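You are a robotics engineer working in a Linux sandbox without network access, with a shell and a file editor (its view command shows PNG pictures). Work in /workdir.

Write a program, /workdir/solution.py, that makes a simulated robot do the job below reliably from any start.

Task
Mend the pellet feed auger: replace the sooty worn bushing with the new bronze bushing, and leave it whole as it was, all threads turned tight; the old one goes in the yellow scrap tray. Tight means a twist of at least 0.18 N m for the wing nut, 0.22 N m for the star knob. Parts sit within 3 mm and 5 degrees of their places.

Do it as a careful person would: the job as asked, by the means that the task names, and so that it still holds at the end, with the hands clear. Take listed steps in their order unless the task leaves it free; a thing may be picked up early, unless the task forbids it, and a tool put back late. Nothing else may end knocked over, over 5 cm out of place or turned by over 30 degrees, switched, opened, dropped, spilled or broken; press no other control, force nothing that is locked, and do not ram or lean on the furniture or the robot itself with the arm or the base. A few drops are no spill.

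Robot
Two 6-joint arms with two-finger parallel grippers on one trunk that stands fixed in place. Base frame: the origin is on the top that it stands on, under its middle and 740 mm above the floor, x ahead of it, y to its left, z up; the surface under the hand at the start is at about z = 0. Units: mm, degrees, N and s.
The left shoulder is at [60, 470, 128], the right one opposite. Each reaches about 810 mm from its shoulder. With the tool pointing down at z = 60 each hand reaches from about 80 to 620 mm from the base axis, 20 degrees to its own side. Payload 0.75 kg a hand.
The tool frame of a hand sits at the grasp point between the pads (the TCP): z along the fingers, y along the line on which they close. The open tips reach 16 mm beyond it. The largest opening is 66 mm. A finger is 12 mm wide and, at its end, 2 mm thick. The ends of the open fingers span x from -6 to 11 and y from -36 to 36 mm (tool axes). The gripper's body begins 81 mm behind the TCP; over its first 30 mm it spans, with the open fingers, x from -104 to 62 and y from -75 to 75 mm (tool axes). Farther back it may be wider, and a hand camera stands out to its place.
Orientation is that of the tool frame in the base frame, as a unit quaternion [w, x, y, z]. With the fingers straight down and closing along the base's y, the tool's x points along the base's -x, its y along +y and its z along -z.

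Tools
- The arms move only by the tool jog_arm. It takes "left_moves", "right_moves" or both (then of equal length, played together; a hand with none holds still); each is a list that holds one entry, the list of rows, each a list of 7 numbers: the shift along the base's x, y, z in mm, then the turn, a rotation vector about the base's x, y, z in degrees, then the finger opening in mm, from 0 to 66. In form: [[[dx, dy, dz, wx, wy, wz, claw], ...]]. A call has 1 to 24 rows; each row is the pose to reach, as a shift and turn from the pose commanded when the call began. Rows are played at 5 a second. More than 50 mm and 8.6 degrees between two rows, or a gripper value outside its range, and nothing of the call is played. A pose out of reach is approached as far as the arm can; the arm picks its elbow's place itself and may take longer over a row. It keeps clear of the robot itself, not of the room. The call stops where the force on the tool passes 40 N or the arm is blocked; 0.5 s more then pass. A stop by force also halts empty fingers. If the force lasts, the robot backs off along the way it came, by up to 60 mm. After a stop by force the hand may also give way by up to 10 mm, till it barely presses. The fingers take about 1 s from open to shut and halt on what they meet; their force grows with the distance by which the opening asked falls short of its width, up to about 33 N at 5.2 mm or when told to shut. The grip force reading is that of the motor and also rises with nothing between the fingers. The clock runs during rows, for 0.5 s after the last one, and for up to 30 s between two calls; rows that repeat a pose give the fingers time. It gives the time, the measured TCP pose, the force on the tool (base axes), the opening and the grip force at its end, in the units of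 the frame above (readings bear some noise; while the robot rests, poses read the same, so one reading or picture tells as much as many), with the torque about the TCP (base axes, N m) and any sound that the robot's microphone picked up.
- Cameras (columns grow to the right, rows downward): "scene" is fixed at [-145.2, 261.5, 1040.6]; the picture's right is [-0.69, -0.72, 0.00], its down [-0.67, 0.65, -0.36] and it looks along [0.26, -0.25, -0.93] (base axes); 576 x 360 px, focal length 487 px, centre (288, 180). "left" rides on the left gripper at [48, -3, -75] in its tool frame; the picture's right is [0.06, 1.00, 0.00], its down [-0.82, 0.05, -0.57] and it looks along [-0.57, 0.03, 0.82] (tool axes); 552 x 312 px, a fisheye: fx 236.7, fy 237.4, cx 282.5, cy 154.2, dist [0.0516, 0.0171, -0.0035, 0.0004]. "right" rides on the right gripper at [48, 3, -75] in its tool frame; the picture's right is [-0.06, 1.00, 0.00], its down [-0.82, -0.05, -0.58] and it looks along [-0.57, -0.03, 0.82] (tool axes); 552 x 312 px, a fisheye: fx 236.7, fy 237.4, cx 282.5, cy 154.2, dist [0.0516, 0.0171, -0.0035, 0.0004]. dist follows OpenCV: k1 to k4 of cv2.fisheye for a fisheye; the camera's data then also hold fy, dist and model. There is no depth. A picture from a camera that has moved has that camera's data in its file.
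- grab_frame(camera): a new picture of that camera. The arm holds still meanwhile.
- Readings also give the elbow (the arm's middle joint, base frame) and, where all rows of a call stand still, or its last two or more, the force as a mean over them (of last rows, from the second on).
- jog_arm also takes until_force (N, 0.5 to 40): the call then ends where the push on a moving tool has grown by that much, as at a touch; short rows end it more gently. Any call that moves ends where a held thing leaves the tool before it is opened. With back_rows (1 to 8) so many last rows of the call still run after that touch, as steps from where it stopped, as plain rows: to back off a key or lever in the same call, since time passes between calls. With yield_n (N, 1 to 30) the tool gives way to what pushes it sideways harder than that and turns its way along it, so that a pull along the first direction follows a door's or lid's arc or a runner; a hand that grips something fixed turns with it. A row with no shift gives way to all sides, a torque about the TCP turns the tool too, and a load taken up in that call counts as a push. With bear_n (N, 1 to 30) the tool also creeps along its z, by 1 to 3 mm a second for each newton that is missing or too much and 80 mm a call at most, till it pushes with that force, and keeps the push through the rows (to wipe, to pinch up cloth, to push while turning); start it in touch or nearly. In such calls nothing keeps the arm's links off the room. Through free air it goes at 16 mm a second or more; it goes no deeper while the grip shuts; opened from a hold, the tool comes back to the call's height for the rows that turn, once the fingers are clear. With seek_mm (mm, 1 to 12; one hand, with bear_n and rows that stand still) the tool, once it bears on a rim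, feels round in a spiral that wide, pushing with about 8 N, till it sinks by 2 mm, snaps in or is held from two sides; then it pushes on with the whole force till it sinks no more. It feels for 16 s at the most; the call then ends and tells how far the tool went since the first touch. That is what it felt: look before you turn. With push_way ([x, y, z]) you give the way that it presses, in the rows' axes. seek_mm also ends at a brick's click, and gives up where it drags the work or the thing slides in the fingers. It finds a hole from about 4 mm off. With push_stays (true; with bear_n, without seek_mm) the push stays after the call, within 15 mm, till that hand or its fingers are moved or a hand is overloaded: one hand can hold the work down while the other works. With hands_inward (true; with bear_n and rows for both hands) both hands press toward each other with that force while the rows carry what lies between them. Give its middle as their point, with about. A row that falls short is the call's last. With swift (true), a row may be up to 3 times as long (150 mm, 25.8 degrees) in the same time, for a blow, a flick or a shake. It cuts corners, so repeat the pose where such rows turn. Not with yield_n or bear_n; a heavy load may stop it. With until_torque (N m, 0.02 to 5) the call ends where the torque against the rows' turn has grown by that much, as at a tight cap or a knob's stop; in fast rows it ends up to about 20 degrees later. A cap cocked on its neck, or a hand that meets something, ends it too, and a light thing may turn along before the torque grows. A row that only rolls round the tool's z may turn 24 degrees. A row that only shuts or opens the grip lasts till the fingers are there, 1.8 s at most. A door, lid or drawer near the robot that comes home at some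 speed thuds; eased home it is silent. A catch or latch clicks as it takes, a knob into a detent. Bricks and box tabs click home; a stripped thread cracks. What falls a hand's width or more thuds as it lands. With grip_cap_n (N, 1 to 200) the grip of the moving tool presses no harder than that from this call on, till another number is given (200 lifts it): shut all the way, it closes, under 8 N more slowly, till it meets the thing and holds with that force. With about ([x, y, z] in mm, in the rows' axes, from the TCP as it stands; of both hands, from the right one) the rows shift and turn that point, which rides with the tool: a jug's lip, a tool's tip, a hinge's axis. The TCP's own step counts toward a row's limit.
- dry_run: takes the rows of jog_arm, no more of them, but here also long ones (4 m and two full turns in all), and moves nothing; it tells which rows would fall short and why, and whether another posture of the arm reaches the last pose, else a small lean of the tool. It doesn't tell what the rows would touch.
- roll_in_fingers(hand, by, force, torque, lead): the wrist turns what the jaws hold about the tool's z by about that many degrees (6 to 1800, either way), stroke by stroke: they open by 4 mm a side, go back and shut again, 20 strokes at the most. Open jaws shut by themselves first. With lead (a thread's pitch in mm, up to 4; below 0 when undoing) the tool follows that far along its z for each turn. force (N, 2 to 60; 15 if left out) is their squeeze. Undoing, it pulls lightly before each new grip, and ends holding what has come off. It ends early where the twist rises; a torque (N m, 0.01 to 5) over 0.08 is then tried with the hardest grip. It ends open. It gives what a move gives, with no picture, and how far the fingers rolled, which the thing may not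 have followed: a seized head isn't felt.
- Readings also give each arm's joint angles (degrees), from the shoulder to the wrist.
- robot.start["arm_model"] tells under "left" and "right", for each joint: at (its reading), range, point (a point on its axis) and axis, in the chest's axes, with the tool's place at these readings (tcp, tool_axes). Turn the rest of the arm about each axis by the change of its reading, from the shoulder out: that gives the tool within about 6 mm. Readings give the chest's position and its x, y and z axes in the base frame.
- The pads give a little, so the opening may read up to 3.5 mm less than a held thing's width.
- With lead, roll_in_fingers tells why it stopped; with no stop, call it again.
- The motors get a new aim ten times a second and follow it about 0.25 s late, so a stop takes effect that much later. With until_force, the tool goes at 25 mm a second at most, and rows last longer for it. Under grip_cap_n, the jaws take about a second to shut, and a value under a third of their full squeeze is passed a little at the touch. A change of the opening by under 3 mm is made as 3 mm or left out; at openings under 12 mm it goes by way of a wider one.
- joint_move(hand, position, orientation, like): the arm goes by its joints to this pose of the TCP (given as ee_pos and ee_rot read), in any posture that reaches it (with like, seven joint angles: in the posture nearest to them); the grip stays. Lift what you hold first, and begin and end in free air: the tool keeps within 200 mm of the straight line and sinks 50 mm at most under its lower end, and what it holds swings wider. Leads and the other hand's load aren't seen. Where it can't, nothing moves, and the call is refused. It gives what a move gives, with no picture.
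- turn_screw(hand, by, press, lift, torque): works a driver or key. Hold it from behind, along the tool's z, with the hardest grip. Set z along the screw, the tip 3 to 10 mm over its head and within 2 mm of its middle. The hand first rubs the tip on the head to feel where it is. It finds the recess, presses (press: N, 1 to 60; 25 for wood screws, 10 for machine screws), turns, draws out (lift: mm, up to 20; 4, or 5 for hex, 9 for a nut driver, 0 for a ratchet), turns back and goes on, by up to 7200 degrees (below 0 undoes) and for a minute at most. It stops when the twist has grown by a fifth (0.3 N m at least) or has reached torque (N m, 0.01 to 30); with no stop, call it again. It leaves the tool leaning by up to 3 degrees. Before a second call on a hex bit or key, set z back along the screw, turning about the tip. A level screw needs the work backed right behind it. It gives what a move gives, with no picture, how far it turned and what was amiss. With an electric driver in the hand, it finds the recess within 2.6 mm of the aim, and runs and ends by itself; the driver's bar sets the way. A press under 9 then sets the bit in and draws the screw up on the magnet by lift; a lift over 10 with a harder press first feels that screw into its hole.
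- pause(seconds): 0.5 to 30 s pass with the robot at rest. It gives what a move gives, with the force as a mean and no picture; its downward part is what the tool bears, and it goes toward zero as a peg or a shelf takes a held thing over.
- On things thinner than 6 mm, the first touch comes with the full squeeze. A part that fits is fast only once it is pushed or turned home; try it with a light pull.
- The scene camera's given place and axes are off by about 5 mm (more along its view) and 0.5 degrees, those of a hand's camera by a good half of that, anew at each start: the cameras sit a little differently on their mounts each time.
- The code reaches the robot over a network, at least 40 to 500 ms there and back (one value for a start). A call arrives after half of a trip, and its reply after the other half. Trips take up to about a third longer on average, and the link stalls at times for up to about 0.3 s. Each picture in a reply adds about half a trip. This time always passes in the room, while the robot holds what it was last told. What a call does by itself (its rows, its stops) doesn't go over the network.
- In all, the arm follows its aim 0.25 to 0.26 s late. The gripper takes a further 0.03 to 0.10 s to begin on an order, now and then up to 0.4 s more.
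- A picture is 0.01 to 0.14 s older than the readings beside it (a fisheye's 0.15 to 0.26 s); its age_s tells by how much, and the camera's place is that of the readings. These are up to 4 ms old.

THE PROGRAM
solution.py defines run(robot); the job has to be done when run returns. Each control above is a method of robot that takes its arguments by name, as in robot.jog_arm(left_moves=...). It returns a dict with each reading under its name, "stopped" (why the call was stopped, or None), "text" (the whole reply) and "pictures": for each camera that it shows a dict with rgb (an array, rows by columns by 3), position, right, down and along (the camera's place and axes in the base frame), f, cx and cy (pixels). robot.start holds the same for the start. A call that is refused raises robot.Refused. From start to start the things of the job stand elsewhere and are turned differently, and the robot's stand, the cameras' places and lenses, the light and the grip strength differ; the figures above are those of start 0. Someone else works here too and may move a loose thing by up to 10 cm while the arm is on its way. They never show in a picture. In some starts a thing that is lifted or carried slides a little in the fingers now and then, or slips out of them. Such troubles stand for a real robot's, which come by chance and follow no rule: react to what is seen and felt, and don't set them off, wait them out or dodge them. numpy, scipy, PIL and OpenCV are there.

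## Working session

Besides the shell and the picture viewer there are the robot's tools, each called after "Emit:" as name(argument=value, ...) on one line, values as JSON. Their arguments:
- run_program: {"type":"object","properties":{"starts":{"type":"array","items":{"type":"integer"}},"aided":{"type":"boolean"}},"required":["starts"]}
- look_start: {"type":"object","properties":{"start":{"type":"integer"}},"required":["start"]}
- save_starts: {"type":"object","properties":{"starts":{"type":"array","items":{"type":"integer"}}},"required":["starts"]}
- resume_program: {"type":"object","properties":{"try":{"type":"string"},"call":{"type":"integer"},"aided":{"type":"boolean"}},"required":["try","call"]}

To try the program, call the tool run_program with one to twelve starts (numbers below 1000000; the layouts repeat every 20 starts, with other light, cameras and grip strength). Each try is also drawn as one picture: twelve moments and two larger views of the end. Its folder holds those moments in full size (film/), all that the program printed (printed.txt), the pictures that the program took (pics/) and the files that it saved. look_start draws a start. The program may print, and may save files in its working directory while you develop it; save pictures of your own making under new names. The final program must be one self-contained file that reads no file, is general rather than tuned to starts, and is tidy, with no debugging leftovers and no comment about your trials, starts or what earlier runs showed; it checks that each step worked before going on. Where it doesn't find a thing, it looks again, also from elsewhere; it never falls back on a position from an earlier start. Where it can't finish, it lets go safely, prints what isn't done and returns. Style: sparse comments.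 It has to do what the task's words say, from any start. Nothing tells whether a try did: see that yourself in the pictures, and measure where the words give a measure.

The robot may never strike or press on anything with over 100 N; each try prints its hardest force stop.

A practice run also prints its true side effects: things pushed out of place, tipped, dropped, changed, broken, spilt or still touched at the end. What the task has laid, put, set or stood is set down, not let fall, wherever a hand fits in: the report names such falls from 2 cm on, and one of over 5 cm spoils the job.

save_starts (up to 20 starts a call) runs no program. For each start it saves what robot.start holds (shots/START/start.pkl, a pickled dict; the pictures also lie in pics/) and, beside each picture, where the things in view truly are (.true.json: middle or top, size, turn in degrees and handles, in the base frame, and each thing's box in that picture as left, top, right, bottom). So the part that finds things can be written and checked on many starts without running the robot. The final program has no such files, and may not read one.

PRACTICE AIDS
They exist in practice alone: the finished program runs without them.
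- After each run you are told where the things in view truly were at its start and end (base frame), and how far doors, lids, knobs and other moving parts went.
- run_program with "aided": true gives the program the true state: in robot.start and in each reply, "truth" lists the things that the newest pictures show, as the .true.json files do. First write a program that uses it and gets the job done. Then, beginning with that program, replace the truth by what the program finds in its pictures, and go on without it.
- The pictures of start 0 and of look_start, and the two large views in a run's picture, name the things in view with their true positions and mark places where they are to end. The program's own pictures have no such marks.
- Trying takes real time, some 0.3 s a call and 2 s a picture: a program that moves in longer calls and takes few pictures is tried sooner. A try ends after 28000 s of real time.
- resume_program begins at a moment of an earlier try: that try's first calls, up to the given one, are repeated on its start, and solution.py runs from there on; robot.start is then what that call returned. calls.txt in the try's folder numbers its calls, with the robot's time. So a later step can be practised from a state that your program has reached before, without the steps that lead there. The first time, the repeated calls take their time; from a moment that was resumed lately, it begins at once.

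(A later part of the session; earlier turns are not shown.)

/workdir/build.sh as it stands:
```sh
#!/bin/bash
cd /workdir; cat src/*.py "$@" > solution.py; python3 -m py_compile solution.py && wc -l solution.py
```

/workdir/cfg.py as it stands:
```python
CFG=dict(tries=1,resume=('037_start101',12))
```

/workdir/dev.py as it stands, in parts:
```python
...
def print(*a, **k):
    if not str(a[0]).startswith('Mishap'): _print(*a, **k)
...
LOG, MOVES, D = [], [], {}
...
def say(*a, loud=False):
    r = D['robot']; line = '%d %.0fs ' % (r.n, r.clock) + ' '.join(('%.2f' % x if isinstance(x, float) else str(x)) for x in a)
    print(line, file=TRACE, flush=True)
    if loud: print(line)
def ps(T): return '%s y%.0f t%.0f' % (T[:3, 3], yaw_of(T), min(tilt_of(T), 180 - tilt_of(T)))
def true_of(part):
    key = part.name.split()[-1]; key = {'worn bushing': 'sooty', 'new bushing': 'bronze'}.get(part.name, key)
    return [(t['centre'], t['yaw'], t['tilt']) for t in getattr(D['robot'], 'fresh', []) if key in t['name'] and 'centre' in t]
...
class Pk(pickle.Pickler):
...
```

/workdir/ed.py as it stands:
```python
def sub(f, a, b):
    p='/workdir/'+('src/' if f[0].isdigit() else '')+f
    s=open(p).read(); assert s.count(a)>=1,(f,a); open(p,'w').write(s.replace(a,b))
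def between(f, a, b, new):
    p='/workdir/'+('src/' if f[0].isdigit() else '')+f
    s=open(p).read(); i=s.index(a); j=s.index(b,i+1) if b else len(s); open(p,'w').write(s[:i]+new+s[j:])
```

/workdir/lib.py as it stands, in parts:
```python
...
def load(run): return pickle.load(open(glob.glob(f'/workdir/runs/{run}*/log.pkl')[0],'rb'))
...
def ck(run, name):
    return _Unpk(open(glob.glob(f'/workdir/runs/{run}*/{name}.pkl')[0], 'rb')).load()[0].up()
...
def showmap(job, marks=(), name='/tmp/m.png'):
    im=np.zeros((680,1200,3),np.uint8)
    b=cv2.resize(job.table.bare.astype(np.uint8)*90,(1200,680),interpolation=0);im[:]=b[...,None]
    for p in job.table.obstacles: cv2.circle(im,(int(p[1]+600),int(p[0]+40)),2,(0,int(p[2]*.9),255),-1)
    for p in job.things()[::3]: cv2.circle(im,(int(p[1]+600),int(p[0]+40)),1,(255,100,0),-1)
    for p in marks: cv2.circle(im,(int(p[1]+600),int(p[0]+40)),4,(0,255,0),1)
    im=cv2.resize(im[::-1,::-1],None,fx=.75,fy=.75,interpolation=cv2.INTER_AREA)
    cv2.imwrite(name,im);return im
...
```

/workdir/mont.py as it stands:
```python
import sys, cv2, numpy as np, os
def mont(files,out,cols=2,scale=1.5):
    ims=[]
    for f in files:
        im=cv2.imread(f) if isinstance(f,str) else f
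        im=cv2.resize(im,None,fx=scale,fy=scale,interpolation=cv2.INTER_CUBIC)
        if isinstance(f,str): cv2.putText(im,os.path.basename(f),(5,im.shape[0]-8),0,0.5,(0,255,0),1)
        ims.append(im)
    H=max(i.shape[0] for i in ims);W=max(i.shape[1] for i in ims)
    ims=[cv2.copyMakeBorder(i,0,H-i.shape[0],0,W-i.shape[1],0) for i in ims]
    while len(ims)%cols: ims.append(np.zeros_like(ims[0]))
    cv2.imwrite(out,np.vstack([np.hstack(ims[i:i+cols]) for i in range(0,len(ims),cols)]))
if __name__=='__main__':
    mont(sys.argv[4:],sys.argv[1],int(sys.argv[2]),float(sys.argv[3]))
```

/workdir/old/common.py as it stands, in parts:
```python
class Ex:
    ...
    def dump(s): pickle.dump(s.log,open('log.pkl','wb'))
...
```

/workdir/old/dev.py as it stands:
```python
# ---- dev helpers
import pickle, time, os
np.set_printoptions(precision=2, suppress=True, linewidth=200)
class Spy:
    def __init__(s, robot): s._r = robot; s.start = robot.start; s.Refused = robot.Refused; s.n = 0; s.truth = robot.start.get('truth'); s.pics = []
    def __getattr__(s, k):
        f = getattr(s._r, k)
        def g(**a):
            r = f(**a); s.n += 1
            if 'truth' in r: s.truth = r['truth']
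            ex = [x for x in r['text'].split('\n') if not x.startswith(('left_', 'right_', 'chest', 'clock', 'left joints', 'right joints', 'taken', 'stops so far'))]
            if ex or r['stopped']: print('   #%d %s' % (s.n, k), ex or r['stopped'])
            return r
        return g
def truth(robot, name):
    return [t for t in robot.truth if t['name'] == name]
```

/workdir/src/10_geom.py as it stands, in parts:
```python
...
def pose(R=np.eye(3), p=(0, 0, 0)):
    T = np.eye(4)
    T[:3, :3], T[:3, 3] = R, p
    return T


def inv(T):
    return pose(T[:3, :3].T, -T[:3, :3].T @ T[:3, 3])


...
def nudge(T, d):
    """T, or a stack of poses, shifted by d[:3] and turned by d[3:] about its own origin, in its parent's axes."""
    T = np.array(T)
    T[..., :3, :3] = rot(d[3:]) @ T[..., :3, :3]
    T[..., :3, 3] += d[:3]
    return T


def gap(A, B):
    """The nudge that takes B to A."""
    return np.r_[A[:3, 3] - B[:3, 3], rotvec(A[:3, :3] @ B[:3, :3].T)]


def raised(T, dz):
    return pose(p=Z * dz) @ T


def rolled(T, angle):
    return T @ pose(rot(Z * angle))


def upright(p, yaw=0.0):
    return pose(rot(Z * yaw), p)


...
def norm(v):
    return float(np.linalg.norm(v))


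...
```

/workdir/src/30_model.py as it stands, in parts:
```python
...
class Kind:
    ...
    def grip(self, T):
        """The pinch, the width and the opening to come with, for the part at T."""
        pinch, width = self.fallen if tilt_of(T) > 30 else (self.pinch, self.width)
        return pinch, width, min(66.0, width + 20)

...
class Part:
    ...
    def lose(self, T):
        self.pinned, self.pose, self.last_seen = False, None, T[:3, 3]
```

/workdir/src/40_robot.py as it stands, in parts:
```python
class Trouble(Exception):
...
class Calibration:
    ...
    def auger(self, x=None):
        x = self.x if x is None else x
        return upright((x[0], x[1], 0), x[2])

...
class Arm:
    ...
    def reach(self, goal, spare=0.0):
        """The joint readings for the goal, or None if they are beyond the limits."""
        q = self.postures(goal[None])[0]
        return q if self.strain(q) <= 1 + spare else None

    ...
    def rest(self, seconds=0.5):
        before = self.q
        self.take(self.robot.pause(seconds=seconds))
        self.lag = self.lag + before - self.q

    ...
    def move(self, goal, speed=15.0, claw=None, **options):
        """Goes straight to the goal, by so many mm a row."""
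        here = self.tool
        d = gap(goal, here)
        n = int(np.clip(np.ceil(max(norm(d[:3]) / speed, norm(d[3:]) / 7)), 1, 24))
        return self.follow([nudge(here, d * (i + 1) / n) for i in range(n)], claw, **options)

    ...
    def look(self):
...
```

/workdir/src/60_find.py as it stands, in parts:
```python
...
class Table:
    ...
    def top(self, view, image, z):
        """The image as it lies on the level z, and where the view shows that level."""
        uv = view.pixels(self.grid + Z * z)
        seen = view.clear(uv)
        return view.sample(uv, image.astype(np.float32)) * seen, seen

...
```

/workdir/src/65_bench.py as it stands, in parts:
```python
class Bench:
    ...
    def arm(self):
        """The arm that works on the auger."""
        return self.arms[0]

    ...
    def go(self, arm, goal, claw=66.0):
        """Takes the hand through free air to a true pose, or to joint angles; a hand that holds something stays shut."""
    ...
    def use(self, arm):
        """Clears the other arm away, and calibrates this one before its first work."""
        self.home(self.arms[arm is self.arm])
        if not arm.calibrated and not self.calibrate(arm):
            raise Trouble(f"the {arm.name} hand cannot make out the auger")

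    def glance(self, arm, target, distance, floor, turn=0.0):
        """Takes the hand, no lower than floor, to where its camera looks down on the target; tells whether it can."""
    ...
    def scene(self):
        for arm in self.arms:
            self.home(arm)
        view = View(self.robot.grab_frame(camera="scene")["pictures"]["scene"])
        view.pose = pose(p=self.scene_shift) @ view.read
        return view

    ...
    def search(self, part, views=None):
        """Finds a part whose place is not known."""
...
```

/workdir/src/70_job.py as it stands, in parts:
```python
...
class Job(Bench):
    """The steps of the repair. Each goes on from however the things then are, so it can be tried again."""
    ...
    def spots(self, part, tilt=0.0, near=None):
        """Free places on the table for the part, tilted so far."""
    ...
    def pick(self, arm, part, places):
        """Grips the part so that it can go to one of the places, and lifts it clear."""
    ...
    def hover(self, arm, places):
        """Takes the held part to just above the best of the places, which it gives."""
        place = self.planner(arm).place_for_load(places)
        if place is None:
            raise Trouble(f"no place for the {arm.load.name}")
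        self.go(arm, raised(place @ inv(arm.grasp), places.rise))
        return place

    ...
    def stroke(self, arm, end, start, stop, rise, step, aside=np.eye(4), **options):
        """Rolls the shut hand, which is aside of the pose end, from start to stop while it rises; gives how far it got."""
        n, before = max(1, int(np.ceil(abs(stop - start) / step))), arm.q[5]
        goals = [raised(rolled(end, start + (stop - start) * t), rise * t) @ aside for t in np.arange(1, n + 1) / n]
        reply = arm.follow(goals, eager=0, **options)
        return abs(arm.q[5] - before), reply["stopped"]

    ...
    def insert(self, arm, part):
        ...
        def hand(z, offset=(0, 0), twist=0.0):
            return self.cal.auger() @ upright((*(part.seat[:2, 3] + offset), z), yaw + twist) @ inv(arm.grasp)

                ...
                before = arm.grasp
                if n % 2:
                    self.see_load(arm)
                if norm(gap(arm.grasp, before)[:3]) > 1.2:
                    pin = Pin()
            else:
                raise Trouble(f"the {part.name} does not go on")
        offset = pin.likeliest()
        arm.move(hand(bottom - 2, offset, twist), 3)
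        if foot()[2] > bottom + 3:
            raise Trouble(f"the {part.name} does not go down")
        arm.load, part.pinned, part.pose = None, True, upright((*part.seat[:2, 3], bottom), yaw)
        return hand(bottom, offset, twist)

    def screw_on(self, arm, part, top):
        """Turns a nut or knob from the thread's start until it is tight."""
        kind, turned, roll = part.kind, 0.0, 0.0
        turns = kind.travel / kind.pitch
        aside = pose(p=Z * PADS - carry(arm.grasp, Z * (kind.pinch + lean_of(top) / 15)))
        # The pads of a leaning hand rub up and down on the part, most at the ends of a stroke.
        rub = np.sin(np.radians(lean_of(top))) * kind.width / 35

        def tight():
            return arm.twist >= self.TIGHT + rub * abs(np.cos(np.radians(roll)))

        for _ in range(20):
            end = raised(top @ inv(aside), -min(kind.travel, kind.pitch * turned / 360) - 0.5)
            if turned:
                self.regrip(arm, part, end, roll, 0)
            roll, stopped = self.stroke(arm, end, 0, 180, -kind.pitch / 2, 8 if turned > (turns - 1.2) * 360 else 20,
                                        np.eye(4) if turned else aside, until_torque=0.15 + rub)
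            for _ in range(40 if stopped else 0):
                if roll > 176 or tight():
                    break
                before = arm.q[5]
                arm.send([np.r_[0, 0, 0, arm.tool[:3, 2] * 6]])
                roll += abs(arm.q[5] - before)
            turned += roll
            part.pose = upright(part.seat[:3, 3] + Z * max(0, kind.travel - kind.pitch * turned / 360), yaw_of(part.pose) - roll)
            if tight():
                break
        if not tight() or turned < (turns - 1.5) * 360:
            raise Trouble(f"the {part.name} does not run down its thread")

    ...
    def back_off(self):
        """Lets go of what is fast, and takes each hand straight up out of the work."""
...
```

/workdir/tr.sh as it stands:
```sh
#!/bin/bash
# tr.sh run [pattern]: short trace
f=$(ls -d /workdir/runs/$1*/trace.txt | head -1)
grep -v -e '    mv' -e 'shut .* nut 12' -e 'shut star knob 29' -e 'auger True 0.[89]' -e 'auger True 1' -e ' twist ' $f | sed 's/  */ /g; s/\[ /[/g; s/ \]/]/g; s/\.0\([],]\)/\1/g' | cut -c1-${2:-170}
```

View /tmp/m.png

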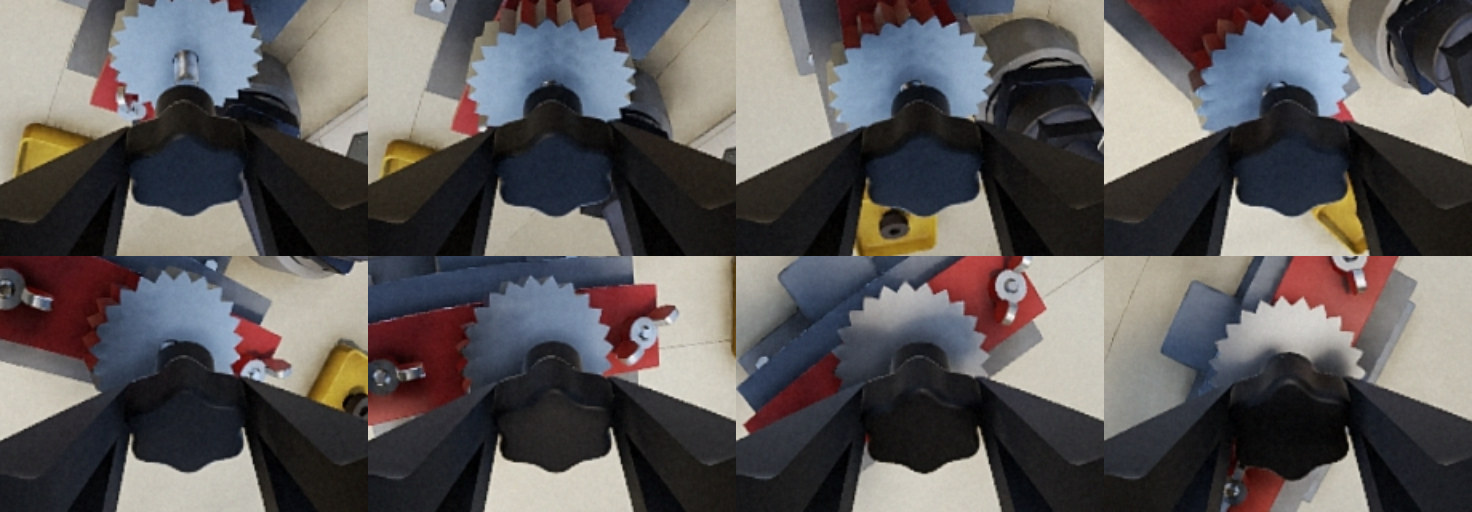

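```bash
cd /workdir && cat > a.py <<'E'
from lib import *
L=load('038_start101')
g=lambda a:(255*(a/255.)**0.45).astype(np.uint8)
ims=[cv2.resize(g(L[i]['rgb'][60:190,205:365,::-1]),None,fx=2.6,fy=2.6,interpolation=cv2.INTER_CUBIC) for i in (3,6,8)]
import glob
f=sorted(glob.glob('runs/038_start101/film/*.png'));print(f)
fs=[cv2.resize(g(cv2.imread(x)[60:290,230:438]),None,fx=2,fy=2,interpolation=cv2.INTER_CUBIC) for x in (f[-6],f[-4],f[-2])]
cv2.imwrite('/tmp/m.png',np.vstack([np.hstack(ims),np.hstack(fs)]))
for i in (3,6,8): print([t for t in L[i]['truth'] if 'knob' in t['name']])
E
python3 a.py
```

```text
['runs/038_start101/film/00_0s.png', 'runs/038_start101/film/01_35s.png', 'runs/038_start101/film/02_88s.png', 'runs/038_start101/film/03_127s.png', 'runs/038_start101/film/04_178s.png', 'runs/038_start101/film/05_246s.png', 'runs/038_start101/film/06_378s.png', 'runs/038_start101/film/07_524s.png', 'runs/038_start101/film/08_646s.png', 'runs/038_start101/film/09_759s.png', 'runs/038_start101/film/10_934s.png', 'runs/038_start101/film/11_1002s.png']
[{'name': 'star knob', 'centre': [115.0, -111.0, 173.0], 'size': [34.0, 31.0, 29.0], 'yaw': -120.0, 'tilt': 5, 'foot_top_z': [157.0, 189.0]}]
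[{'name': 'star knob', 'centre': [121.0, -112.0, 175.0], 'size': [34.0, 31.0, 29.0], 'yaw': 152.0, 'tilt': 27, 'foot_top_z': [153.0, 196.0]}]
[{'name': 'star knob', 'centre': [121.0, -116.0, 173.0], 'size': [34.0, 31.0, 29.0], 'yaw': 85.0, 'tilt': 36, 'foot_top_z': [148.0, 199.0]}]
```

View /tmp/m.png

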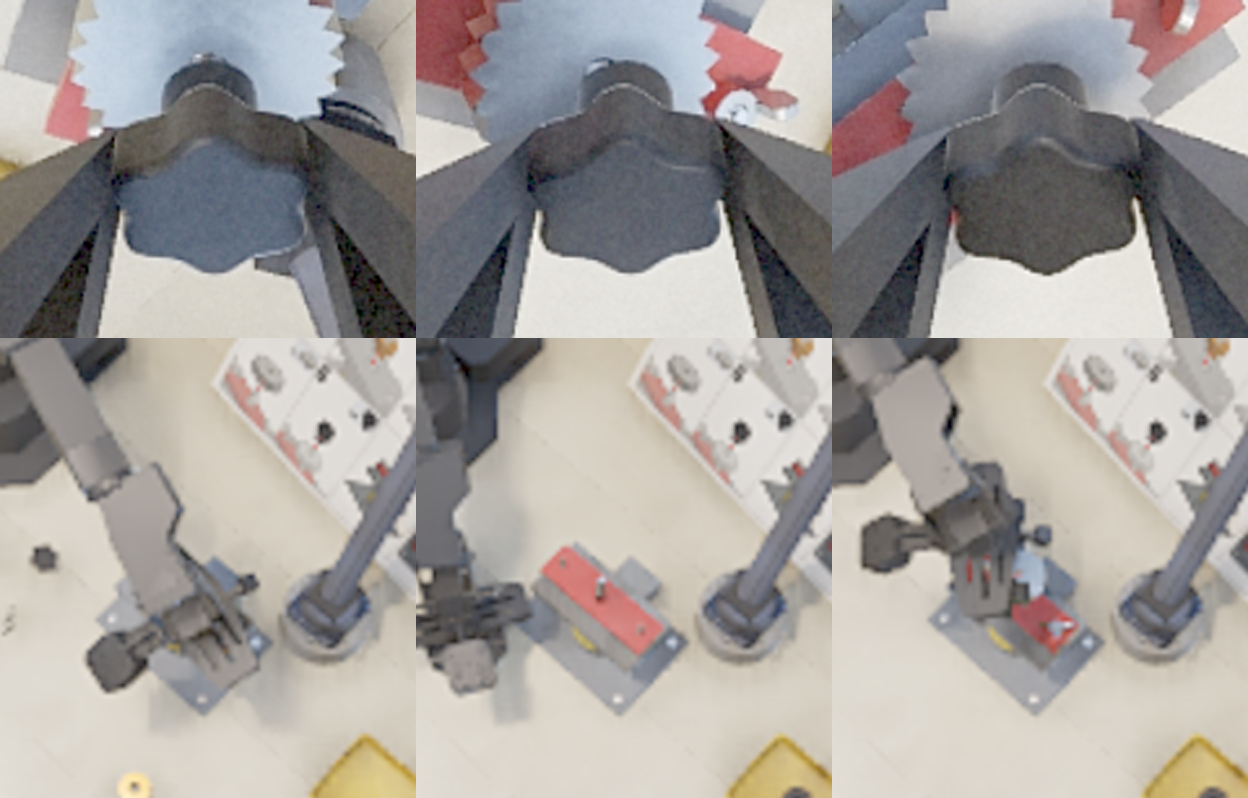

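```bash
cd /workdir && cat > probe.py <<'E'
def screw_on(self, arm, part, top):
    def pic(w):
        v = arm.look(); say('probe', w, ps(arm.tool), arm.opening, [(t['centre'], t['yaw'], t['tilt']) for t in D['robot'].fresh if 'knob' in t['name']], loud=True)
    seat = self.cal.auger() @ part.seat
    def about(a, dz): return raised(seat @ rolled(np.eye(4), -a) @ inv(seat) @ top, dz)
    pic('in %.1f' % top[2,3])
    arm.move(about(0, -4), 2); pic('push4')
    arm.move(about(0, -6), 2); pic('push6')
    arm.move(about(0, 3), 2); pic('pull')
    arm.move(about(0, -5), 2); pic('push5')
    for a in (15, 40):
        arm.move(about(a, -5), 2); pic('turn%d' % a)
        arm.move(about(a, 3), 2); pic('pull')
        arm.move(about(a, -5), 2)
    raise SystemError
Job.screw_on = screw_on
E
./build.sh dev.py probe.py
```

```text
1969 solution.py
```

Emit:
resume_program(try="037_start101", call=574, aided=true)

```text
start 101: the program ran to its end; ended at 1004 s after 48 calls; force stops 0; side effects: auger knob is still touched; picture: runs/039_start101/film.png
truly, at the start (base frame, mm): new bronze bushing middle [286.0, -25.0, 12.0], turned 1.0 degrees; retainer plate middle [115.0, -110.0, 111.0], turned 90.0 degrees; drive gear middle [115.0, -110.0, 143.0], turned 90.0 degrees; wing nut middle [115.0, -165.0, 126.0], turned 90.0 degrees; wing nut middle [115.0, -55.0, 126.0], turned 90.0 degrees; star knob middle [115.0, -110.0, 164.0], turned 90.0 degrees; yellow scrap tray inside top [120.0, 180.0, 4.0], turned 90.0 degrees
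truly, at the end (base frame, mm): retainer plate middle [115.0, -111.0, 111.0], turned -89.0 degrees; drive gear middle [115.0, -110.0, 143.0], turned 90.0 degrees; wing nut middle [115.0, -165.0, 126.0], turned 91.0 degrees; wing nut middle [115.0, -55.0, 126.0], turned 128.0 degrees; star knob middle [115.0, -110.0, 173.0], turned -135.0 degrees; sooty worn bushing middle [120.0, 179.0, 16.0], turned 23.0 degrees; yellow scrap tray inside top [120.0, 180.0, 4.0], turned 90.0 degrees; leaflet middle [-210.0, -82.0, 133.0], turned 82.0 degrees; yellow scrap tray middle [120.0, 180.0, 13.0], turned 90.0 degrees
595 978s probe in 190.9 [ 110.4 -110.6  189. ] y121 t19 29.20 [([115.0, -110.0, 172.0], -119.0, 0)]
598 981s probe push4 [ 110.4 -110.6  189. ] y121 t19 29.20 [([115.0, -110.0, 172.0], -119.0, 0)]
601 984s probe push6 [ 110.4 -110.6  189. ] y121 t20 29.20 [([115.0, -110.0, 172.0], -120.0, 0)]
604 987s probe pull [ 110.8 -111.1  192.8] y121 t19 29.20 [([115.0, -111.0, 176.0], -120.0, 0)]
607 990s probe push5 [ 110.7 -110.5  189.3] y121 t20 29.20 [([115.0, -110.0, 172.0], -120.0, 0)]
610 992s probe turn15 [ 109.9 -110.3  189.2] y108 t19 29.20 [([115.0, -110.0, 172.0], -133.0, 0)]
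613 995s probe pull [ 110.  -110.9  196.3] y108 t19 29.20 [([115.0, -110.0, 179.0], -133.0, 0)]
617 1000s probe turn40 [ 109.9 -110.9  190.5] y106 t20 29.20 [([115.0, -110.0, 173.0], -135.0, 0)]
620 1002s probe pull [ 109.9 -111.1  190.4] y106 t20 29.20 [([115.0, -110.0, 173.0], -135.0, 0)]
621 1003s FAILED 12 fit the star knob SystemError()
Traceback (most recent call last):
  File "solution.py", line 1944, in run
    if job.attempt(traced, arguments, CFG.get('tries', 8)): raise Trouble('gave up')
       ~~~~~~~~~~~^^^^^^^^^^^^^^^^^^^^^^^^^^^^^^^^^^^^^^^^
  File "solution.py", line 1820, in attempt
    step(*arguments)
    ~~~~^^^^^^^^^^^^
  File "solution.py", line 1940, in traced
    try: step(*a)
         ~~~~^^^^
  File "solution.py", line 1786, in fit
    self.screw_on(arm, part, top)
    ~~~~~~~~~~~~~^^^^^^^^^^^^^^^^
  File "solution.py", line 1968, in screw_on
    raise SystemError
SystemError

real 40 s, cpu 3 s
```

```bash
cd /workdir && sed 's/  */ /g; s/\[ /[/g' runs/039_start101/trace.txt | cut -c1-150 | awk '/gate/{p=1} p' | head -40
```

```text
592 976s gate passed [1. 0.4] 0.70 next [0.3 0.3]
593 977s mv [110.4 -110.6 189. ] y121 t19 err [-0.9 0.5 0.1 0.1 -0. 0.5] op 29.20 F [-0.1 0.4 7.8] tw -0.01
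595 978s probe in 190.9 [110.4 -110.6 189. ] y121 t19 29.20 [([115.0, -110.0, 172.0], -119.0, 0)]
596 980s mv [110.4 -110.6 189. ] y121 t19 err [-0.9 0.5 2.1 0.1 0. 0.3] op 29.20 F [-1. -2.8 9.3] tw 0.01
598 981s probe push4 [110.4 -110.6 189. ] y121 t19 29.20 [([115.0, -110.0, 172.0], -119.0, 0)]
599 983s mv [110.4 -110.6 189. ] y121 t19 err [-0.9 0.5 4.1 0.1 0. 0.3] op 29.20 F [-1.1 -2.5 15.6] tw 0.03
601 984s probe push6 [110.4 -110.6 189. ] y121 t20 29.20 [([115.0, -110.0, 172.0], -120.0, 0)]
602 985s mv [110.8 -111.1 192.3] y121 t19 err [-0.5 0. -1.6 -0.1 0.1 0.3] op 29.20 F [-1.5 3.6 -6.3] tw 0.04
604 987s probe pull [110.8 -111.1 192.8] y121 t19 29.20 [([115.0, -111.0, 176.0], -120.0, 0)]
605 988s mv [110.8 -110.6 189.3] y121 t20 err [-0.5 0.5 3.4 0.2 0.1 0. ] op 29.20 F [-0.1 -0.1 11.9] tw -0.03
607 990s probe push5 [110.7 -110.5 189.3] y121 t20 29.20 [([115.0, -110.0, 172.0], -120.0, 0)]
608 991s mv [109.9 -110.3 189.2] y108 t19 err [-0.2 1.3 3.2 0.1 0.2 1.9] op 29.20 F [3. 6.7 3.3] tw -0.05
610 992s probe turn15 [109.9 -110.3 189.2] y108 t19 29.20 [([115.0, -110.0, 172.0], -133.0, 0)]
611 994s mv [109.8 -111.3 195.6] y108 t19 err [-0.3 0.3 1.6 -0.1 -0.2 1.7] op 29.20 F [0.7 1.7 -5.7] tw -0.02
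613 995s probe pull [110. -110.9 196.3] y108 t19 29.20 [([115.0, -110.0, 179.0], -133.0, 0)]
614 998s mv [110. -110.7 192.1] y108 t20 err [-0.1 1. 6.2 0.5 -0.2 2.3] op 29.20 F [0.5 2.9 4.4] tw -0.02
615 998s ! jog_arm ["right hand out of reach, approached as far as the arm can: row 1 (row 1: the arm would meet the robot's body; short by 4.0 mm and
615 998s mv [109.9 -110.9 190.6] y106 t20 err [2. 0.9 4.7 0.2 -0.2 25.2] op 29.20 F [0.2 7.3 2.2] tw 0.01
617 1000s probe turn40 [109.9 -110.9 190.5] y106 t20 29.20 [([115.0, -110.0, 173.0], -135.0, 0)]
618 1001s ! jog_arm ["right hand out of reach, approached as far as the arm can: row 1 (row 1: the arm would meet the robot's body; short by 3.0 mm an
618 1001s mv [109.9 -111. 190.4] y106 t20 err [2. 0.8 -3.5 0.2 -0.2 25.3] op 29.20 F [2.1 5.3 2. ] tw -0.04
620 1002s probe pull [109.9 -111.1 190.4] y106 t20 29.20 [([115.0, -110.0, 173.0], -135.0, 0)]
621 1003s ! jog_arm ["right hand out of reach, approached as far as the arm can: row 1 (row 1: the arm would meet the robot's body; short by 2.0 mm an
621 1003s mv [109.9 -111.2 190.3] y106 t20 err [2. 0.6 4.4 0.2 -0.2 25.3] op 29.20 F [1.7 4.6 1.3] tw -0.04
621 1003s FAILED 12 fit the star knob SystemError()
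Traceback (most recent call last):
 File "solution.py", line 1944, in run
 if job.attempt(traced, arguments, CFG.get('tries', 8)): raise Trouble('gave up')
 ~~~~~~~~~~~^^^^^^^^^^^^^^^^^^^^^^^^^^^^^^^^^^^^^^^^
 File "solution.py", line 1820, in attempt
 step(*arguments)
 ~~~~^^^^^^^^^^^^
 File "solution.py", line 1940, in traced
 try: step(*a)
 ~~~~^^^^
 File "solution.py", line 1786, in fit
 self.screw_on(arm, part, top)
 ~~~~~~~~~~~~~^^^^^^^^^^^^^^^^
 File "solution.py", line 1968, in screw_on
 raise SystemError
```

```bash
cd /workdir && cat > a.py <<'E'
import glob,re,collections
st=collections.defaultdict(list)
for f in sorted(glob.glob('runs/0[23]*/trace.txt')):
    step=None;n=0;k=0
    for l in open(f):
        m=re.search(r'STEP (\d+)',l)
        if m: step=int(m[1]);n=0;k=0
        if 'MISHAP' in l:
            if n: st[step,k].append(-n)
            n=k=0
        if ' gate ' in l:
            n+=1
            if 'passed' in l: st[step,k].append(n);n=0;k+=1
for k in sorted(st): print(k,sorted(collections.Counter(st[k]).items()))
E
python3 a.py; ./tr.sh 037_start117 | awk '/STEP 11/{p=1} /STEP 12/{p=0} p' | head -40;  ./tr.sh 037_start114 | awk '/STEP 11/{p=1} /STEP 12/{p=0} p' | head -12
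```

```text
(7, 0) [(1, 15)]
(7, 1) [(1, 15)]
(7, 2) [(1, 12), (3, 1), (4, 1), (12, 1)]
(7, 3) [(-12, 1), (1, 14)]
(8, 0) [(1, 14)]
(8, 1) [(1, 14)]
(8, 2) [(1, 13), (3, 1)]
(8, 3) [(1, 13), (2, 1)]
(8, 4) [(1, 14)]
(9, 0) [(1, 11), (2, 3)]
(10, 0) [(1, 9), (2, 3), (3, 1)]
(11, 0) [(1, 9), (2, 3), (3, 1)]
(11, 1) [(1, 8), (2, 3), (4, 1), (8, 1)]
(12, 0) [(1, 16), (2, 4), (3, 1)]
645 1121s STEP 11 fit the drive gear
651 1130s pic 85 part drive gear [284.9 408.9 -0.3] y-175 t0 moved [-6. 13. 0.1 -0. 0. 9.9] n 6 share 0.07 [([212, 430, 7], 0, 0)]
651 1130s MISHAP 11 the drive gear is not where it was
656 1137s blobs drive gear [86] [208. 428.] [296. 160.] [176. -72.] [360. 308.] [156. -108.]
660 1142s blobs drive gear [87] [184. 432.] [176. 208.] [144. 184.] [356. 312.] [140. 444.]
660 1142s pic 87 part drive gear [188.2 413.7 28.2] y106 t90 moved [2.4 -14.6 28.2 -78.7 65.4 84.1] n 54 share 0.40 [([212, 430, 7], 0, 0)]
661 1146s ! jog_arm ["left hand out of reach, approached as far as the arm can: row 2 (row 2: the arm would meet the robot's body; short by 7.0 mm and 2.0 degrees)"]
663 1147s blobs drive gear [88] [212. 432.]
663 1147s pic 88 part drive gear [145.3 430.5 28.1] y-45 t90 moved [5.6 -1.3 28.1 38.4 83. -31.] n 54 share 0.19 [([212, 430, 7], 0, 0)]
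669 1157s blobs drive gear [89] [200. -340.] [192. -380.] [168. -540.] [380. -536.] [224. -144.]
669 1157s pic 89 part drive gear [307. 126.8 28.3] y16 t90 moved [-4.2 -9.5 28.3 -8.7 90. 16.6] n 54 share 0.49 [([212, 430, 7], 0, 0)]
674 1166s blobs drive gear [90] [92. -360.] [40. -364.] [200. -292.] [196. -252.] [156. -252.]
674 1166s pic 90 part drive gear [179.7 -64. 27.8] y166 t90 moved [1.1 26.5 27.8 -121.2 20.4 122.5] n 54 share 0.30 [([212, 430, 7], 0, 0)]
679 1178s blobs drive gear [91] [216. 428.] [140. 436.] [140. 496.] [360. 308.]
683 1183s blobs drive gear [92] [184. 432.] [180. 216.] [156. 184.] [356. 312.] [140. 448.]
683 1183s pic 92 part drive gear [186.8 440.6 28.] y-89 t90 moved [1.2 -2.7 28. 70.9 66.1 -64.8] n 54 share 0.39 [([212, 430, 7], 0, 0)]
684 1186s ! jog_arm ["left hand out of reach, approached as far as the arm can: row 3 (row 3: the arm would meet the robot's body; short by 8.0 mm and 2.0 degrees)"]
686 1188s blobs drive gear [93]
686 1188s pic 93 part drive gear [143.9 441.5 27.6] y-14 t90 moved [4. 9.8 27.6 15. 88.8 -7.2] n 54 share 0.22 [([212, 430, 7], 0, 0)]
690 1193s blobs drive gear [94]
690 1193s pic 94 part drive gear [143. 438.3 28.5] y-14 t90 moved [9.5 7.9 28.5 14.7 88.9 -6.9] n 54 share 0.22 [([212, 430, 7], 0, 0)]
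691 1196s ! jog_arm ["left hand out of reach, approached as far as the arm can: row 2 (row 2: the arm would meet the robot's body; short by 11.0 mm and 5.0 degrees)"]
693 1198s ! jog_arm ["left hand out of reach, approached as far as the arm can: row 1 (row 1: the arm would meet the robot's body; short by 3.0 mm and 1.0 degrees)"]
693 1198s MISHAP 11 the arm finds no way to a pose
698 1204s blobs drive gear [95] [208. 428.] [296. 184.] [360. 308.] [176. -72.] [196. -108.]
702 1209s blobs drive gear [96] [188. 432.] [172. 216.] [148. 184.] [356. 312.] [140. 444.]
702 1209s pic 96 part drive gear [190.5 414. 27.8] y104 t90 moved [5.5 -29.1 27.8 -77.7 66.1 83.2] n 54 share 0.39 [([212, 430, 7], 0, 0)]
703 1212s ! jog_arm ["left hand out of reach, approached as far as the arm can: row 2 (row 2: the arm would meet the robot's body; short by 8.0 mm and 2.0 degrees)"]
705 1213s blobs drive gear [97] [208. 432.]
705 1213s pic 97 part drive gear [149.7 454.8 28.1] y-0 t90 moved [-8. 5.7 28.1 4.1 89.9 3.8] n 54 share 0.21 [([212, 430, 7], 0, 0)]
711 1223s blobs drive gear [98]
711 1223s pic 98 part drive gear [311. 171.3 28.1] y45 t90 moved [-6.3 -6.3 28.1 -31.7 86.8 39.2] n 54 share 0.45 [([212, 430, 7], 0, 0)]
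716 1233s blobs drive gear [99] [224. 188.] [200. 272.] [216. 228.] [356. 312.] [184. 188.]
716 1233s pic 99 part drive gear [362.8 289.9 28.1] y-119 t90 moved [12.6 -26.6 28.1 91.4 48.1 -86.9] n 54 share 0.37 [([212, 430, 7], 0, 0)]
720 1241s blobs drive gear [100] [216. 428.] [140. 436.] [356. 308.] [140. 496.]
724 1246s blobs drive gear [101] [316. 312.] [180. 220.] [160. 184.] [356. 312.]
724 1246s pic 101 part drive gear [210.2 430.7 -1.9] y0 t0 moved [-1.5 1.1 -1.9 -0. 0. 5.5] n 54 share 1.00 [([212, 430, 7], 0, 0)]
727 1250s pic 102 part drive gear [210.8 431. -1.6] y1 t0 moved [0.8 1.4 0.3 -0. 0. 5.1] n 6 share 0.97 [([212, 430, 7], 0, 0)]
733 1257s ! jog_arm ['stopped in row 1 (left hand): the force on the tool passed its limit at 40 N (the readings are from after the stop); ']
733 1257s shut drive gear 56.30
665 1093s STEP 11 fit the drive gear
671 1103s pic 64 part drive gear [166.5 256.5 -1.] y85 t0 moved [-0.2 1.3 -0.4 0. 0. -0.2] n 6 share 0.06 [([220, 301, 7], -87, 0)]
671 1103s MISHAP 11 the drive gear is not where it was
675 1109s blobs drive gear [65] [212. 292.] [152. -28.] [236. -120.] [144. -176.] [176. -144.]
679 1114s blobs drive gear [66] [216. 296.] [256. 168.] [252. 128.] [396. 224.] [376. 188.]
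679 1114s pic 66 part drive gear [216.8 294.1 -1.5] y2 t0 moved [2.6 -2. -1.5 0. -0. 6.5] n 54 share 0.99 [([220, 301, 7], -87, 0)]
682 1119s pic 67 part drive gear [216.9 294.1 -1.1] y1 t0 moved [-0.9 -1.1 0.3 0. -0. 5.] n 6 share 0.99 [([220, 301, 7], -87, 0)]
686 1126s shut drive gear 51.50
689 1129s pic 68 held drive gear [1. -0. 17.6] y-45 t0 moved [-0.7 -0.1 -0.2 0.4 0.1 -0.9] n 1 share 0.98 [([221, 302, 42], -86, 0)]
693 1135s pic 69 held drive gear [1. -0.1 17.5] y-45 t1 moved [0.1 -0.1 -0.1 0.1 0.2 0.1] n 1 share 0.98 [([233, 58, 184], 0, 0)]
697 1141s gate MISS [-0.6 0.8] 0.90 next [0.6 -0.6]
701 1145s gate passed [-0.1 -1.1] 0.90 next [0.3 -0.9]
```

```bash
cd /workdir && ./tr.sh 037_start117 | awk '/STEP 1 /{exit} 1' | cut -c1-150
```

```text
0 0s STEP 0 find the auger, the tray and the new bushing
18 26s auger True [183.6 112.2 89.8] [0. -0.6 0.1 -0.6 0.4 0.6] [8.3 -6.3 0.]
21 30s pic 5 auger False 0.00 0 corr [0. 0. 0. 0. 0. 0.] at [177. 62.8 305.9] y-74 t25
33 46s pic 9 auger False 0.00 0 corr [0. 0. 0. 0. 0. 0.] at [334.3 454.8 332.1] y79 t20
33 46s tray [177. -174.1 0.] y91 t0
33 46s blobs new bushing [0, 5, 6, 7, 8, 9] [40. 12.] [212. -124.] [348. 324.] [140. -128.] [92. 380.]
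37 58s blobs new bushing [10] [24. 360.] [136. -152.] [28. -364.]
37 58s pic 10 part new bushing [13.2 49.8 16.9] y-106 t90 moved [-12.8 22.3 16.9 81. 60.9 -81.] n 100 share 0.46 [([281, -33, 12], -115, 0)]
40 65s blobs new bushing [11] [136. -148.] [212. -264.] [212. -124.] [152. -400.] [172. -268.]
40 65s pic 11 part new bushing [213.1 -123. 0.7] y0 t0 moved [-0. 0.6 0.7 -0. 0. 0.] n 100 share 0.43 [([281, -33, 12], -115, 0)]
43 72s blobs new bushing [12] [156. -268.] [228. -264.] [40. -352.] [164. -540.] [136. -152.]
43 72s pic 12 part new bushing [150.2 -152.2 9.2] y-179 t60 moved [6.1 -21.8 9.2 89.7 0.6 -155.3] n 100 share 0.69 [([281, -33, 12], -115, 0)]
48 85s blobs new bushing [13] [344. 320.]
48 85s pic 13 part new bushing [356.6 336.1 17.3] y-92 t90 moved [10.8 19.2 17.3 70.4 68.5 -70.4] n 100 share 0.59 [([281, -33, 12], -115, 0)]
54 98s pic 15 auger False 0.00 0 corr [0. 0. 0. 0. 0. 0.] at [175.3 63.5 303.3] y-74 t25
66 113s pic 19 auger False 0.00 0 corr [0. 0. 0. 0. 0. 0.] at [334. 454.4 333.7] y80 t20
66 113s blobs new bushing [14, 15, 16, 17, 18, 19] [212. -124.] [348. 324.] [144. -128.] [92. 380.] [20. 384.]
70 123s blobs new bushing [20] [136. -148.] [216. -256.] [208. -124.] [176. -268.] [148. -400.]
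70 123s pic 20 part new bushing [190.1 -97.9 8.6] y-90 t60 moved [-25. 31. 8.6 46.9 46.6 -81.2] n 100 share 0.41 [([281, -33, 12], -115, 0)]
73 130s blobs new bushing [21] [156. -268.] [228. -264.] [44. -348.] [164. -540.] [152. -396.]
73 130s pic 21 part new bushing [150.1 -153.4 8.6] y179 t60 moved [4.9 -23.9 8.6 -89.7 0.5 155.4] n 100 share 0.52 [([281, -33, 12], -115, 0)]
78 142s blobs new bushing [22] [344. 316.]
78 142s pic 22 part new bushing [357.6 336.1 17.8] y-91 t90 moved [12.8 18.9 17.8 70.2 68.7 -70.2] n 100 share 0.57 [([281, -33, 12], -115, 0)]
83 154s blobs new bushing [23] [212. -264.] [48. -16.] [136. -280.] [132. -212.] [136. -132.]
83 154s pic 23 part new bushing [151. -113. 8.6] y-89 t60 moved [7.8 17.2 8.6 46.4 46.9 -80.4] n 100 share 0.53 [([281, -33, 12], -115, 0)]
86 160s blobs new bushing [24] [224. -260.] [148. -268.] [224. -204.] [44. -360.] [104. -360.]
86 160s pic 24 part new bushing [150.7 -187.1 7.6] y174 t60 moved [6.7 -18.6 7.6 -87.2 4.9 151.] n 100 share 0.37 [([281, -33, 12], -115, 0)]
114 211s pic 31 auger True 0.79 217 corr [-0.2 -0.5 -0.3 -0.1 0. 0.1] at [254.9 -175.4 302.9] y57 t10
120 219s pic 33 auger False 0.00 0 corr [0. 0. 0. 0. 0. 0.] at [335.2 -453.7 332.4] y-79 t20
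120 219s blobs new bushing [29, 30, 31, 32, 33] [144. 36.] [104. 372.] [64. 368.] [144. -124.] [212. -124.]
125 229s blobs new bushing [34] [212. -124.] [212. -264.] [220. -208.]
125 229s pic 34 part new bushing [152.9 52. 16.9] y-90 t90 moved [12.1 9.4 16.9 68.9 69.5 -68.9] n 100 share 0.51 [([281, -33, 12], -115, 0)]
130 241s blobs new bushing [35] [168. 192.]
130 241s pic 35 part new bushing [93.4 391.7 16.6] y-78 t90 moved [-1.2 8.3 16.6 60.4 74.5 -60.4] n 100 share 0.30 [([281, -33, 12], -115, 0)]
135 249s blobs new bushing [36]
135 249s pic 36 part new bushing [79.7 389.8 17.] y-90 t90 moved [21.4 6.9 17. 69. 69.5 -69.] n 100 share 0.25 [([281, -33, 12], -115, 0)]
135 249s MISHAP 0 the new bushing is not to be found
142 263s pic 38 auger False 0.00 0 corr [0. 0. 0. 0. 0. 0.] at [174.8 61.6 303.7] y-75 t25
154 279s pic 42 auger False 0.00 0 corr [0. 0. 0. 0. 0. 0.] at [335.5 455.4 332.8] y80 t20
154 279s tray [176.2 -176.7 -0.] y90 t0
154 279s blobs new bushing [37, 38, 39, 40, 41, 42] [280. -32.] [348. 324.] [144. -128.] [212. -128.] [92. 380.]
158 292s blobs new bushing [43] [284. -28.] [48. -20.] [144. -128.] [204. -128.]
158 292s pic 43 part new bushing [279.8 -29.4 1.1] y-0 t0 moved [-0.3 0. 1.1 0. -0. -0.] n 100 share 0.91 [([281, -33, 12], -115, 0)]
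```

```bash
cd /workdir && cat > a.py <<'E'
from lib import *
L=load('037_start117')
j=ck('037_start117','mis_135');a=showmap(j,[(281,-33)])
ims=[L[i]['rgb'][:,:,::-1] for i in (87,12)]
top=np.hstack([cv2.resize(L[0]['rgb'][:,:,::-1],(499,312)),*ims])
cv2.imwrite('/tmp/m.png',np.vstack([top,cv2.copyMakeBorder(a,0,0,0,top.shape[1]-a.shape[1],0)]))
E
python3 a.py
```

```text
(no output)
```

View /tmp/m.png

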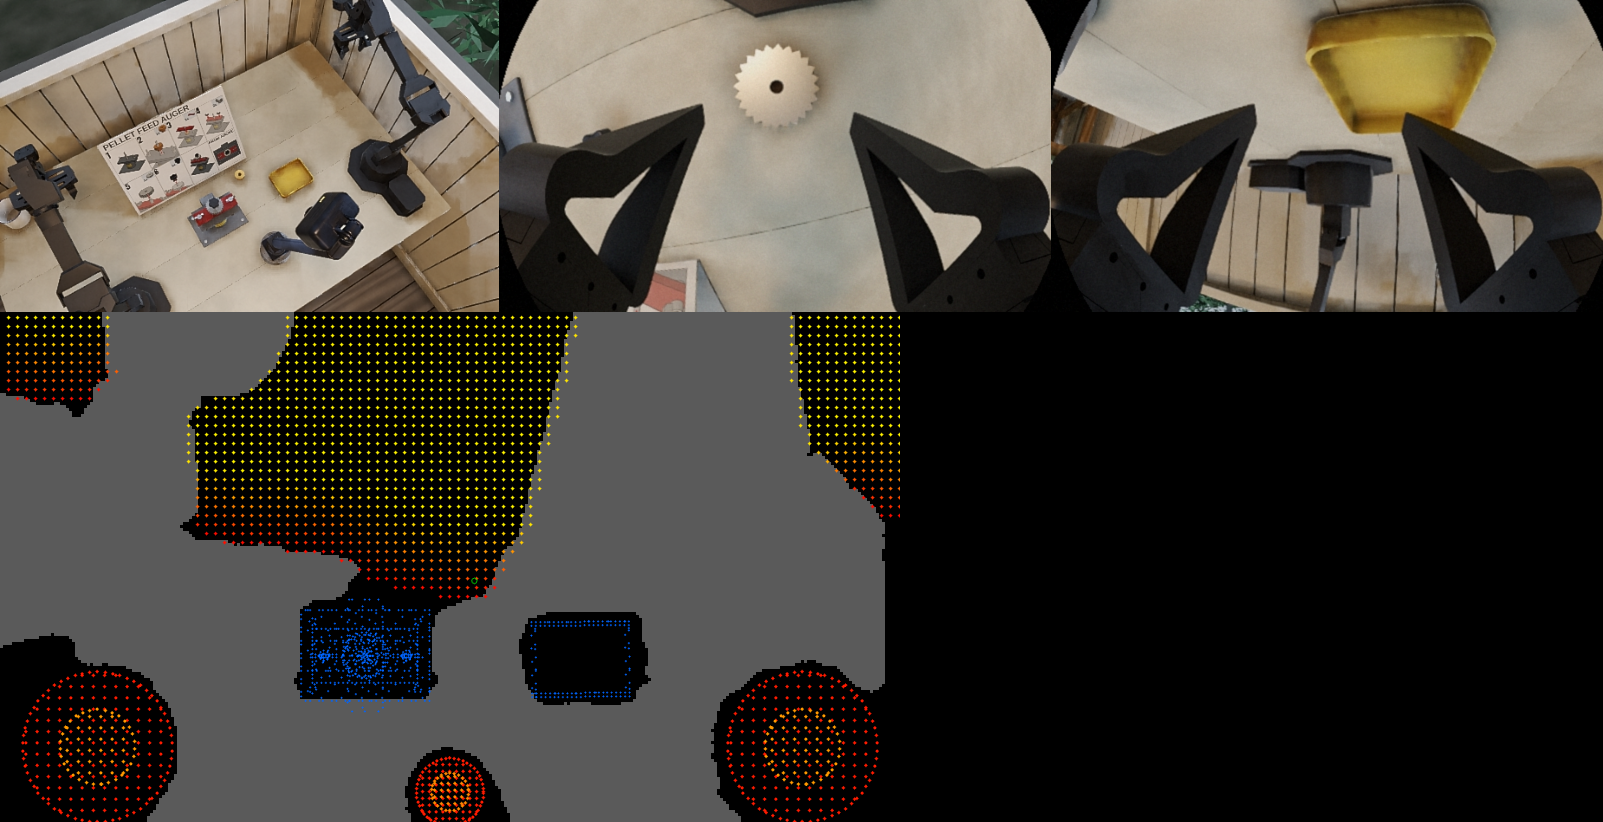

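```bash
cd /workdir && cat > a.py <<'E'
from ed import *
sub('70_job.py','''            roll, stopped = self.stroke(arm, end, 0, 180, -kind.pitch / 2, 8 if turned > (turns - 1.2) * 360 else 20,
                                        np.eye(4) if turned else aside, until_torque=0.15 + rub)
''','''            pressed, off = raised(end, -3.0 * (turned < 500)), np.eye(4) if turned else aside
            roll, stopped = self.stroke(arm, pressed, 0, 180, -kind.pitch / 2, 8 if turned > (turns - 1.2) * 360 else 20,
                                        off, until_torque=0.15 + rub)
            if turned < 500 and norm(gap(arm.tool, rolled(end, roll) @ off)[:2]) > 3 + kind.pinch / 5:
                self.stroke(arm, end, roll, 0, 0, 20, off)
                arm.load, part.pinned, part.pose = part, False, None
                raise Trouble(f"the {part.name} is cocked on its thread")
''')
sub('70_job.py','arm.move(hand(bottom - 2, offset, twist), 3)','arm.move(hand(bottom - 3.5, offset, twist), 3)')
E
python3 a.py
cat > probe.py <<'E'
def scatter(self):
    arm = self.arm; rng = np.random.default_rng(CFG.get('seed', 0)); self.use(arm)
    for part in (self.knob, *self.nuts, self.new, self.gear, self.old):
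        try:
            self.pick(arm, part, self.spots(part))
            place = self.hover(arm, self.spots(part, 0, np.array([270., 290 * arm.side, 0])))
            T = raised(arm.tool, 70)
            for _ in range(20):
                U = nudge(T, np.r_[0, 0, 0, rng.normal(size=2) * 20, 0])
                if arm.reach(U) is not None: break
            arm.move(raised(arm.tool, 70)); self.go(arm, U); at = (arm.tool @ arm.grasp)[:3, 3]
            arm.load = None; arm.grip(66); part.lose(upright(at)); arm.rest(2)
            self.scene()
            found = [t for t in true_of(part) if t[0][2] < 40 and all(norm(np.array(t[0][:2]) - p.pose[:2, 3]) > 22 for p in self.nuts if p.pose is not None)]
            say('dropped', part.name, at, found, loud=True)
            if not found: continue
            p = np.array(min(found, key=lambda t: norm(np.array(t[0]) - at))[0], float)
            for distance, turn in ((150, 0), (150, 80), (210, -70), (330, 0)):
                if self.glance(arm, p + np.r_[rng.normal(size=2) * 12, 0], distance, 80, turn):
                    v = arm.look(); v.entry.update(want=part.name, at=p)
            part.pose = upright(p * (1, 1, 0))
        except Trouble as e:
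            say('skip', part.name, e, loud=True); self.back_off()
    Pk(open('end.pkl', 'wb')).dump((self, D['robot'].n))
    raise Trouble('end')
Job.fit = lambda self, part: scatter(self)
E
grep -h "STEP 7" runs/037_start{105,119,101,114}/trace.txt; echo "CFG=dict(tries=1,resume=('037_start101',7))" > cfg.py; ./build.sh dev.py probe.py
```

```text
303 492s STEP 7 fit the new bushing
309 567s STEP 7 fit the new bushing
308 519s STEP 7 fit the new bushing
329 569s STEP 7 fit the new bushing
1984 solution.py
```

Emit:
resume_program(try="037_start101", call=308, aided=true)

```text
start 101: the program ran to its end; ended at 648 s after 92 calls; force stops 0; side effects: none; picture: runs/040_start101/film.png
truly, at the start (base frame, mm): new bronze bushing middle [286.0, -25.0, 12.0], turned 1.0 degrees; retainer plate middle [115.0, -110.0, 111.0], turned 90.0 degrees; drive gear middle [115.0, -110.0, 143.0], turned 90.0 degrees; wing nut middle [115.0, -165.0, 126.0], turned 90.0 degrees; wing nut middle [115.0, -55.0, 126.0], turned 90.0 degrees; star knob middle [115.0, -110.0, 164.0], turned 90.0 degrees; yellow scrap tray inside top [120.0, 180.0, 4.0], turned 90.0 degrees
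truly, at the end (base frame, mm): new bronze bushing middle [239.0, -271.0, 14.0], turned 3.0 degrees; retainer plate middle [321.0, -348.0, 5.0], turned -91.0 degrees; drive gear middle [222.0, -365.0, 7.0], turned 179.0 degrees; wing nut middle [226.0, -323.0, 7.0], turned -127.0 degrees; wing nut middle [325.0, -212.0, 10.0], turned 59.0 degrees; star knob middle [231.0, -220.0, 15.0], turned -32.0 degrees; sooty worn bushing middle [120.0, 179.0, 16.0], turned 23.0 degrees; yellow scrap tray inside top [120.0, 180.0, 4.0], turned 90.0 degrees
313 527s skip star knob the star knob is not where it was
331 553s dropped first wing nut [ 323.2 -198.8  105.5] [([325.0, -212.0, 10.0], 59.0, 0)]
361 594s dropped second wing nut [ 219.  -263.5  106.2] [([226.0, -323.0, 7.0], -127.0, 90)]
392 638s dropped new bushing [ 226.6 -241.1  105.8] [([239.0, -271.0, 14.0], 3.0, 61)]
398 646s MISHAP 7 row 4 steps farther than a row can; nothing moved
398 646s FAILED 7 fit the new bushing Trouble('gave up')
real 59 s, cpu 7 s
```

```bash
cd /workdir && tail -12 runs/040_start101/trace.txt | sed 's/  */ /g' | cut -c1-170; cat > a.py <<'E'
from lib import *
j=ck('040_start101','mis_398');a=j.arm;print(a.q,a.lag)
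E
python3 a.py
```

```text
388 631s mv [ 240.2 -240.3 134. ] y42 t27 err [ 1.5 0.2 -1.7 -0.1 -0.3 0. ] op 30.90 F [-6.5 -5. -2.5] tw 0.00
391 638s mv [ 328. -460.1 349.5] y-0 t2 err [-3.4 2. 0.9 -0.1 0.1 -0.3] op 66.00 F [ 1.3 0.2 -5.5] tw 0.03
392 638s dropped new bushing [ 226.6 -241.1 105.8] [([239.0, -271.0, 14.0], 3.0, 61)]
393 642s mv [ 248.4 -252.2 79.9] y50 t20 err [-0.9 -1.7 -0. 0.1 -0.2 0.2] op 66.00 F [ 0. -0.5 3.6] tw -0.01
396 645s mv [ 268.7 -287.5 79.9] y-34 t20 err [ 0.6 -1.3 -0.1 -0.2 0.1 -0. ] op 66.00 F [ 9.1 4.9 -2. ] tw 0.06
398 646s MISHAP 7 row 4 steps farther than a row can; nothing moved
398 646s FAILED 7 fit the new bushing Trouble('gave up')
Traceback (most recent call last):
 File "solution.py", line 1949, in run
 if job.attempt(traced, arguments, CFG.get('tries', 8)): raise Trouble('gave up')
 ^^^^^^^^^^^^^^^^^^^^^^^^
<run_path>.Trouble: gave up
[ 28.75  -1.43 124.57  16.59  67.43  52.72] [-0.23 -1.26  0.03  0.2   0.15 -0.04]
```

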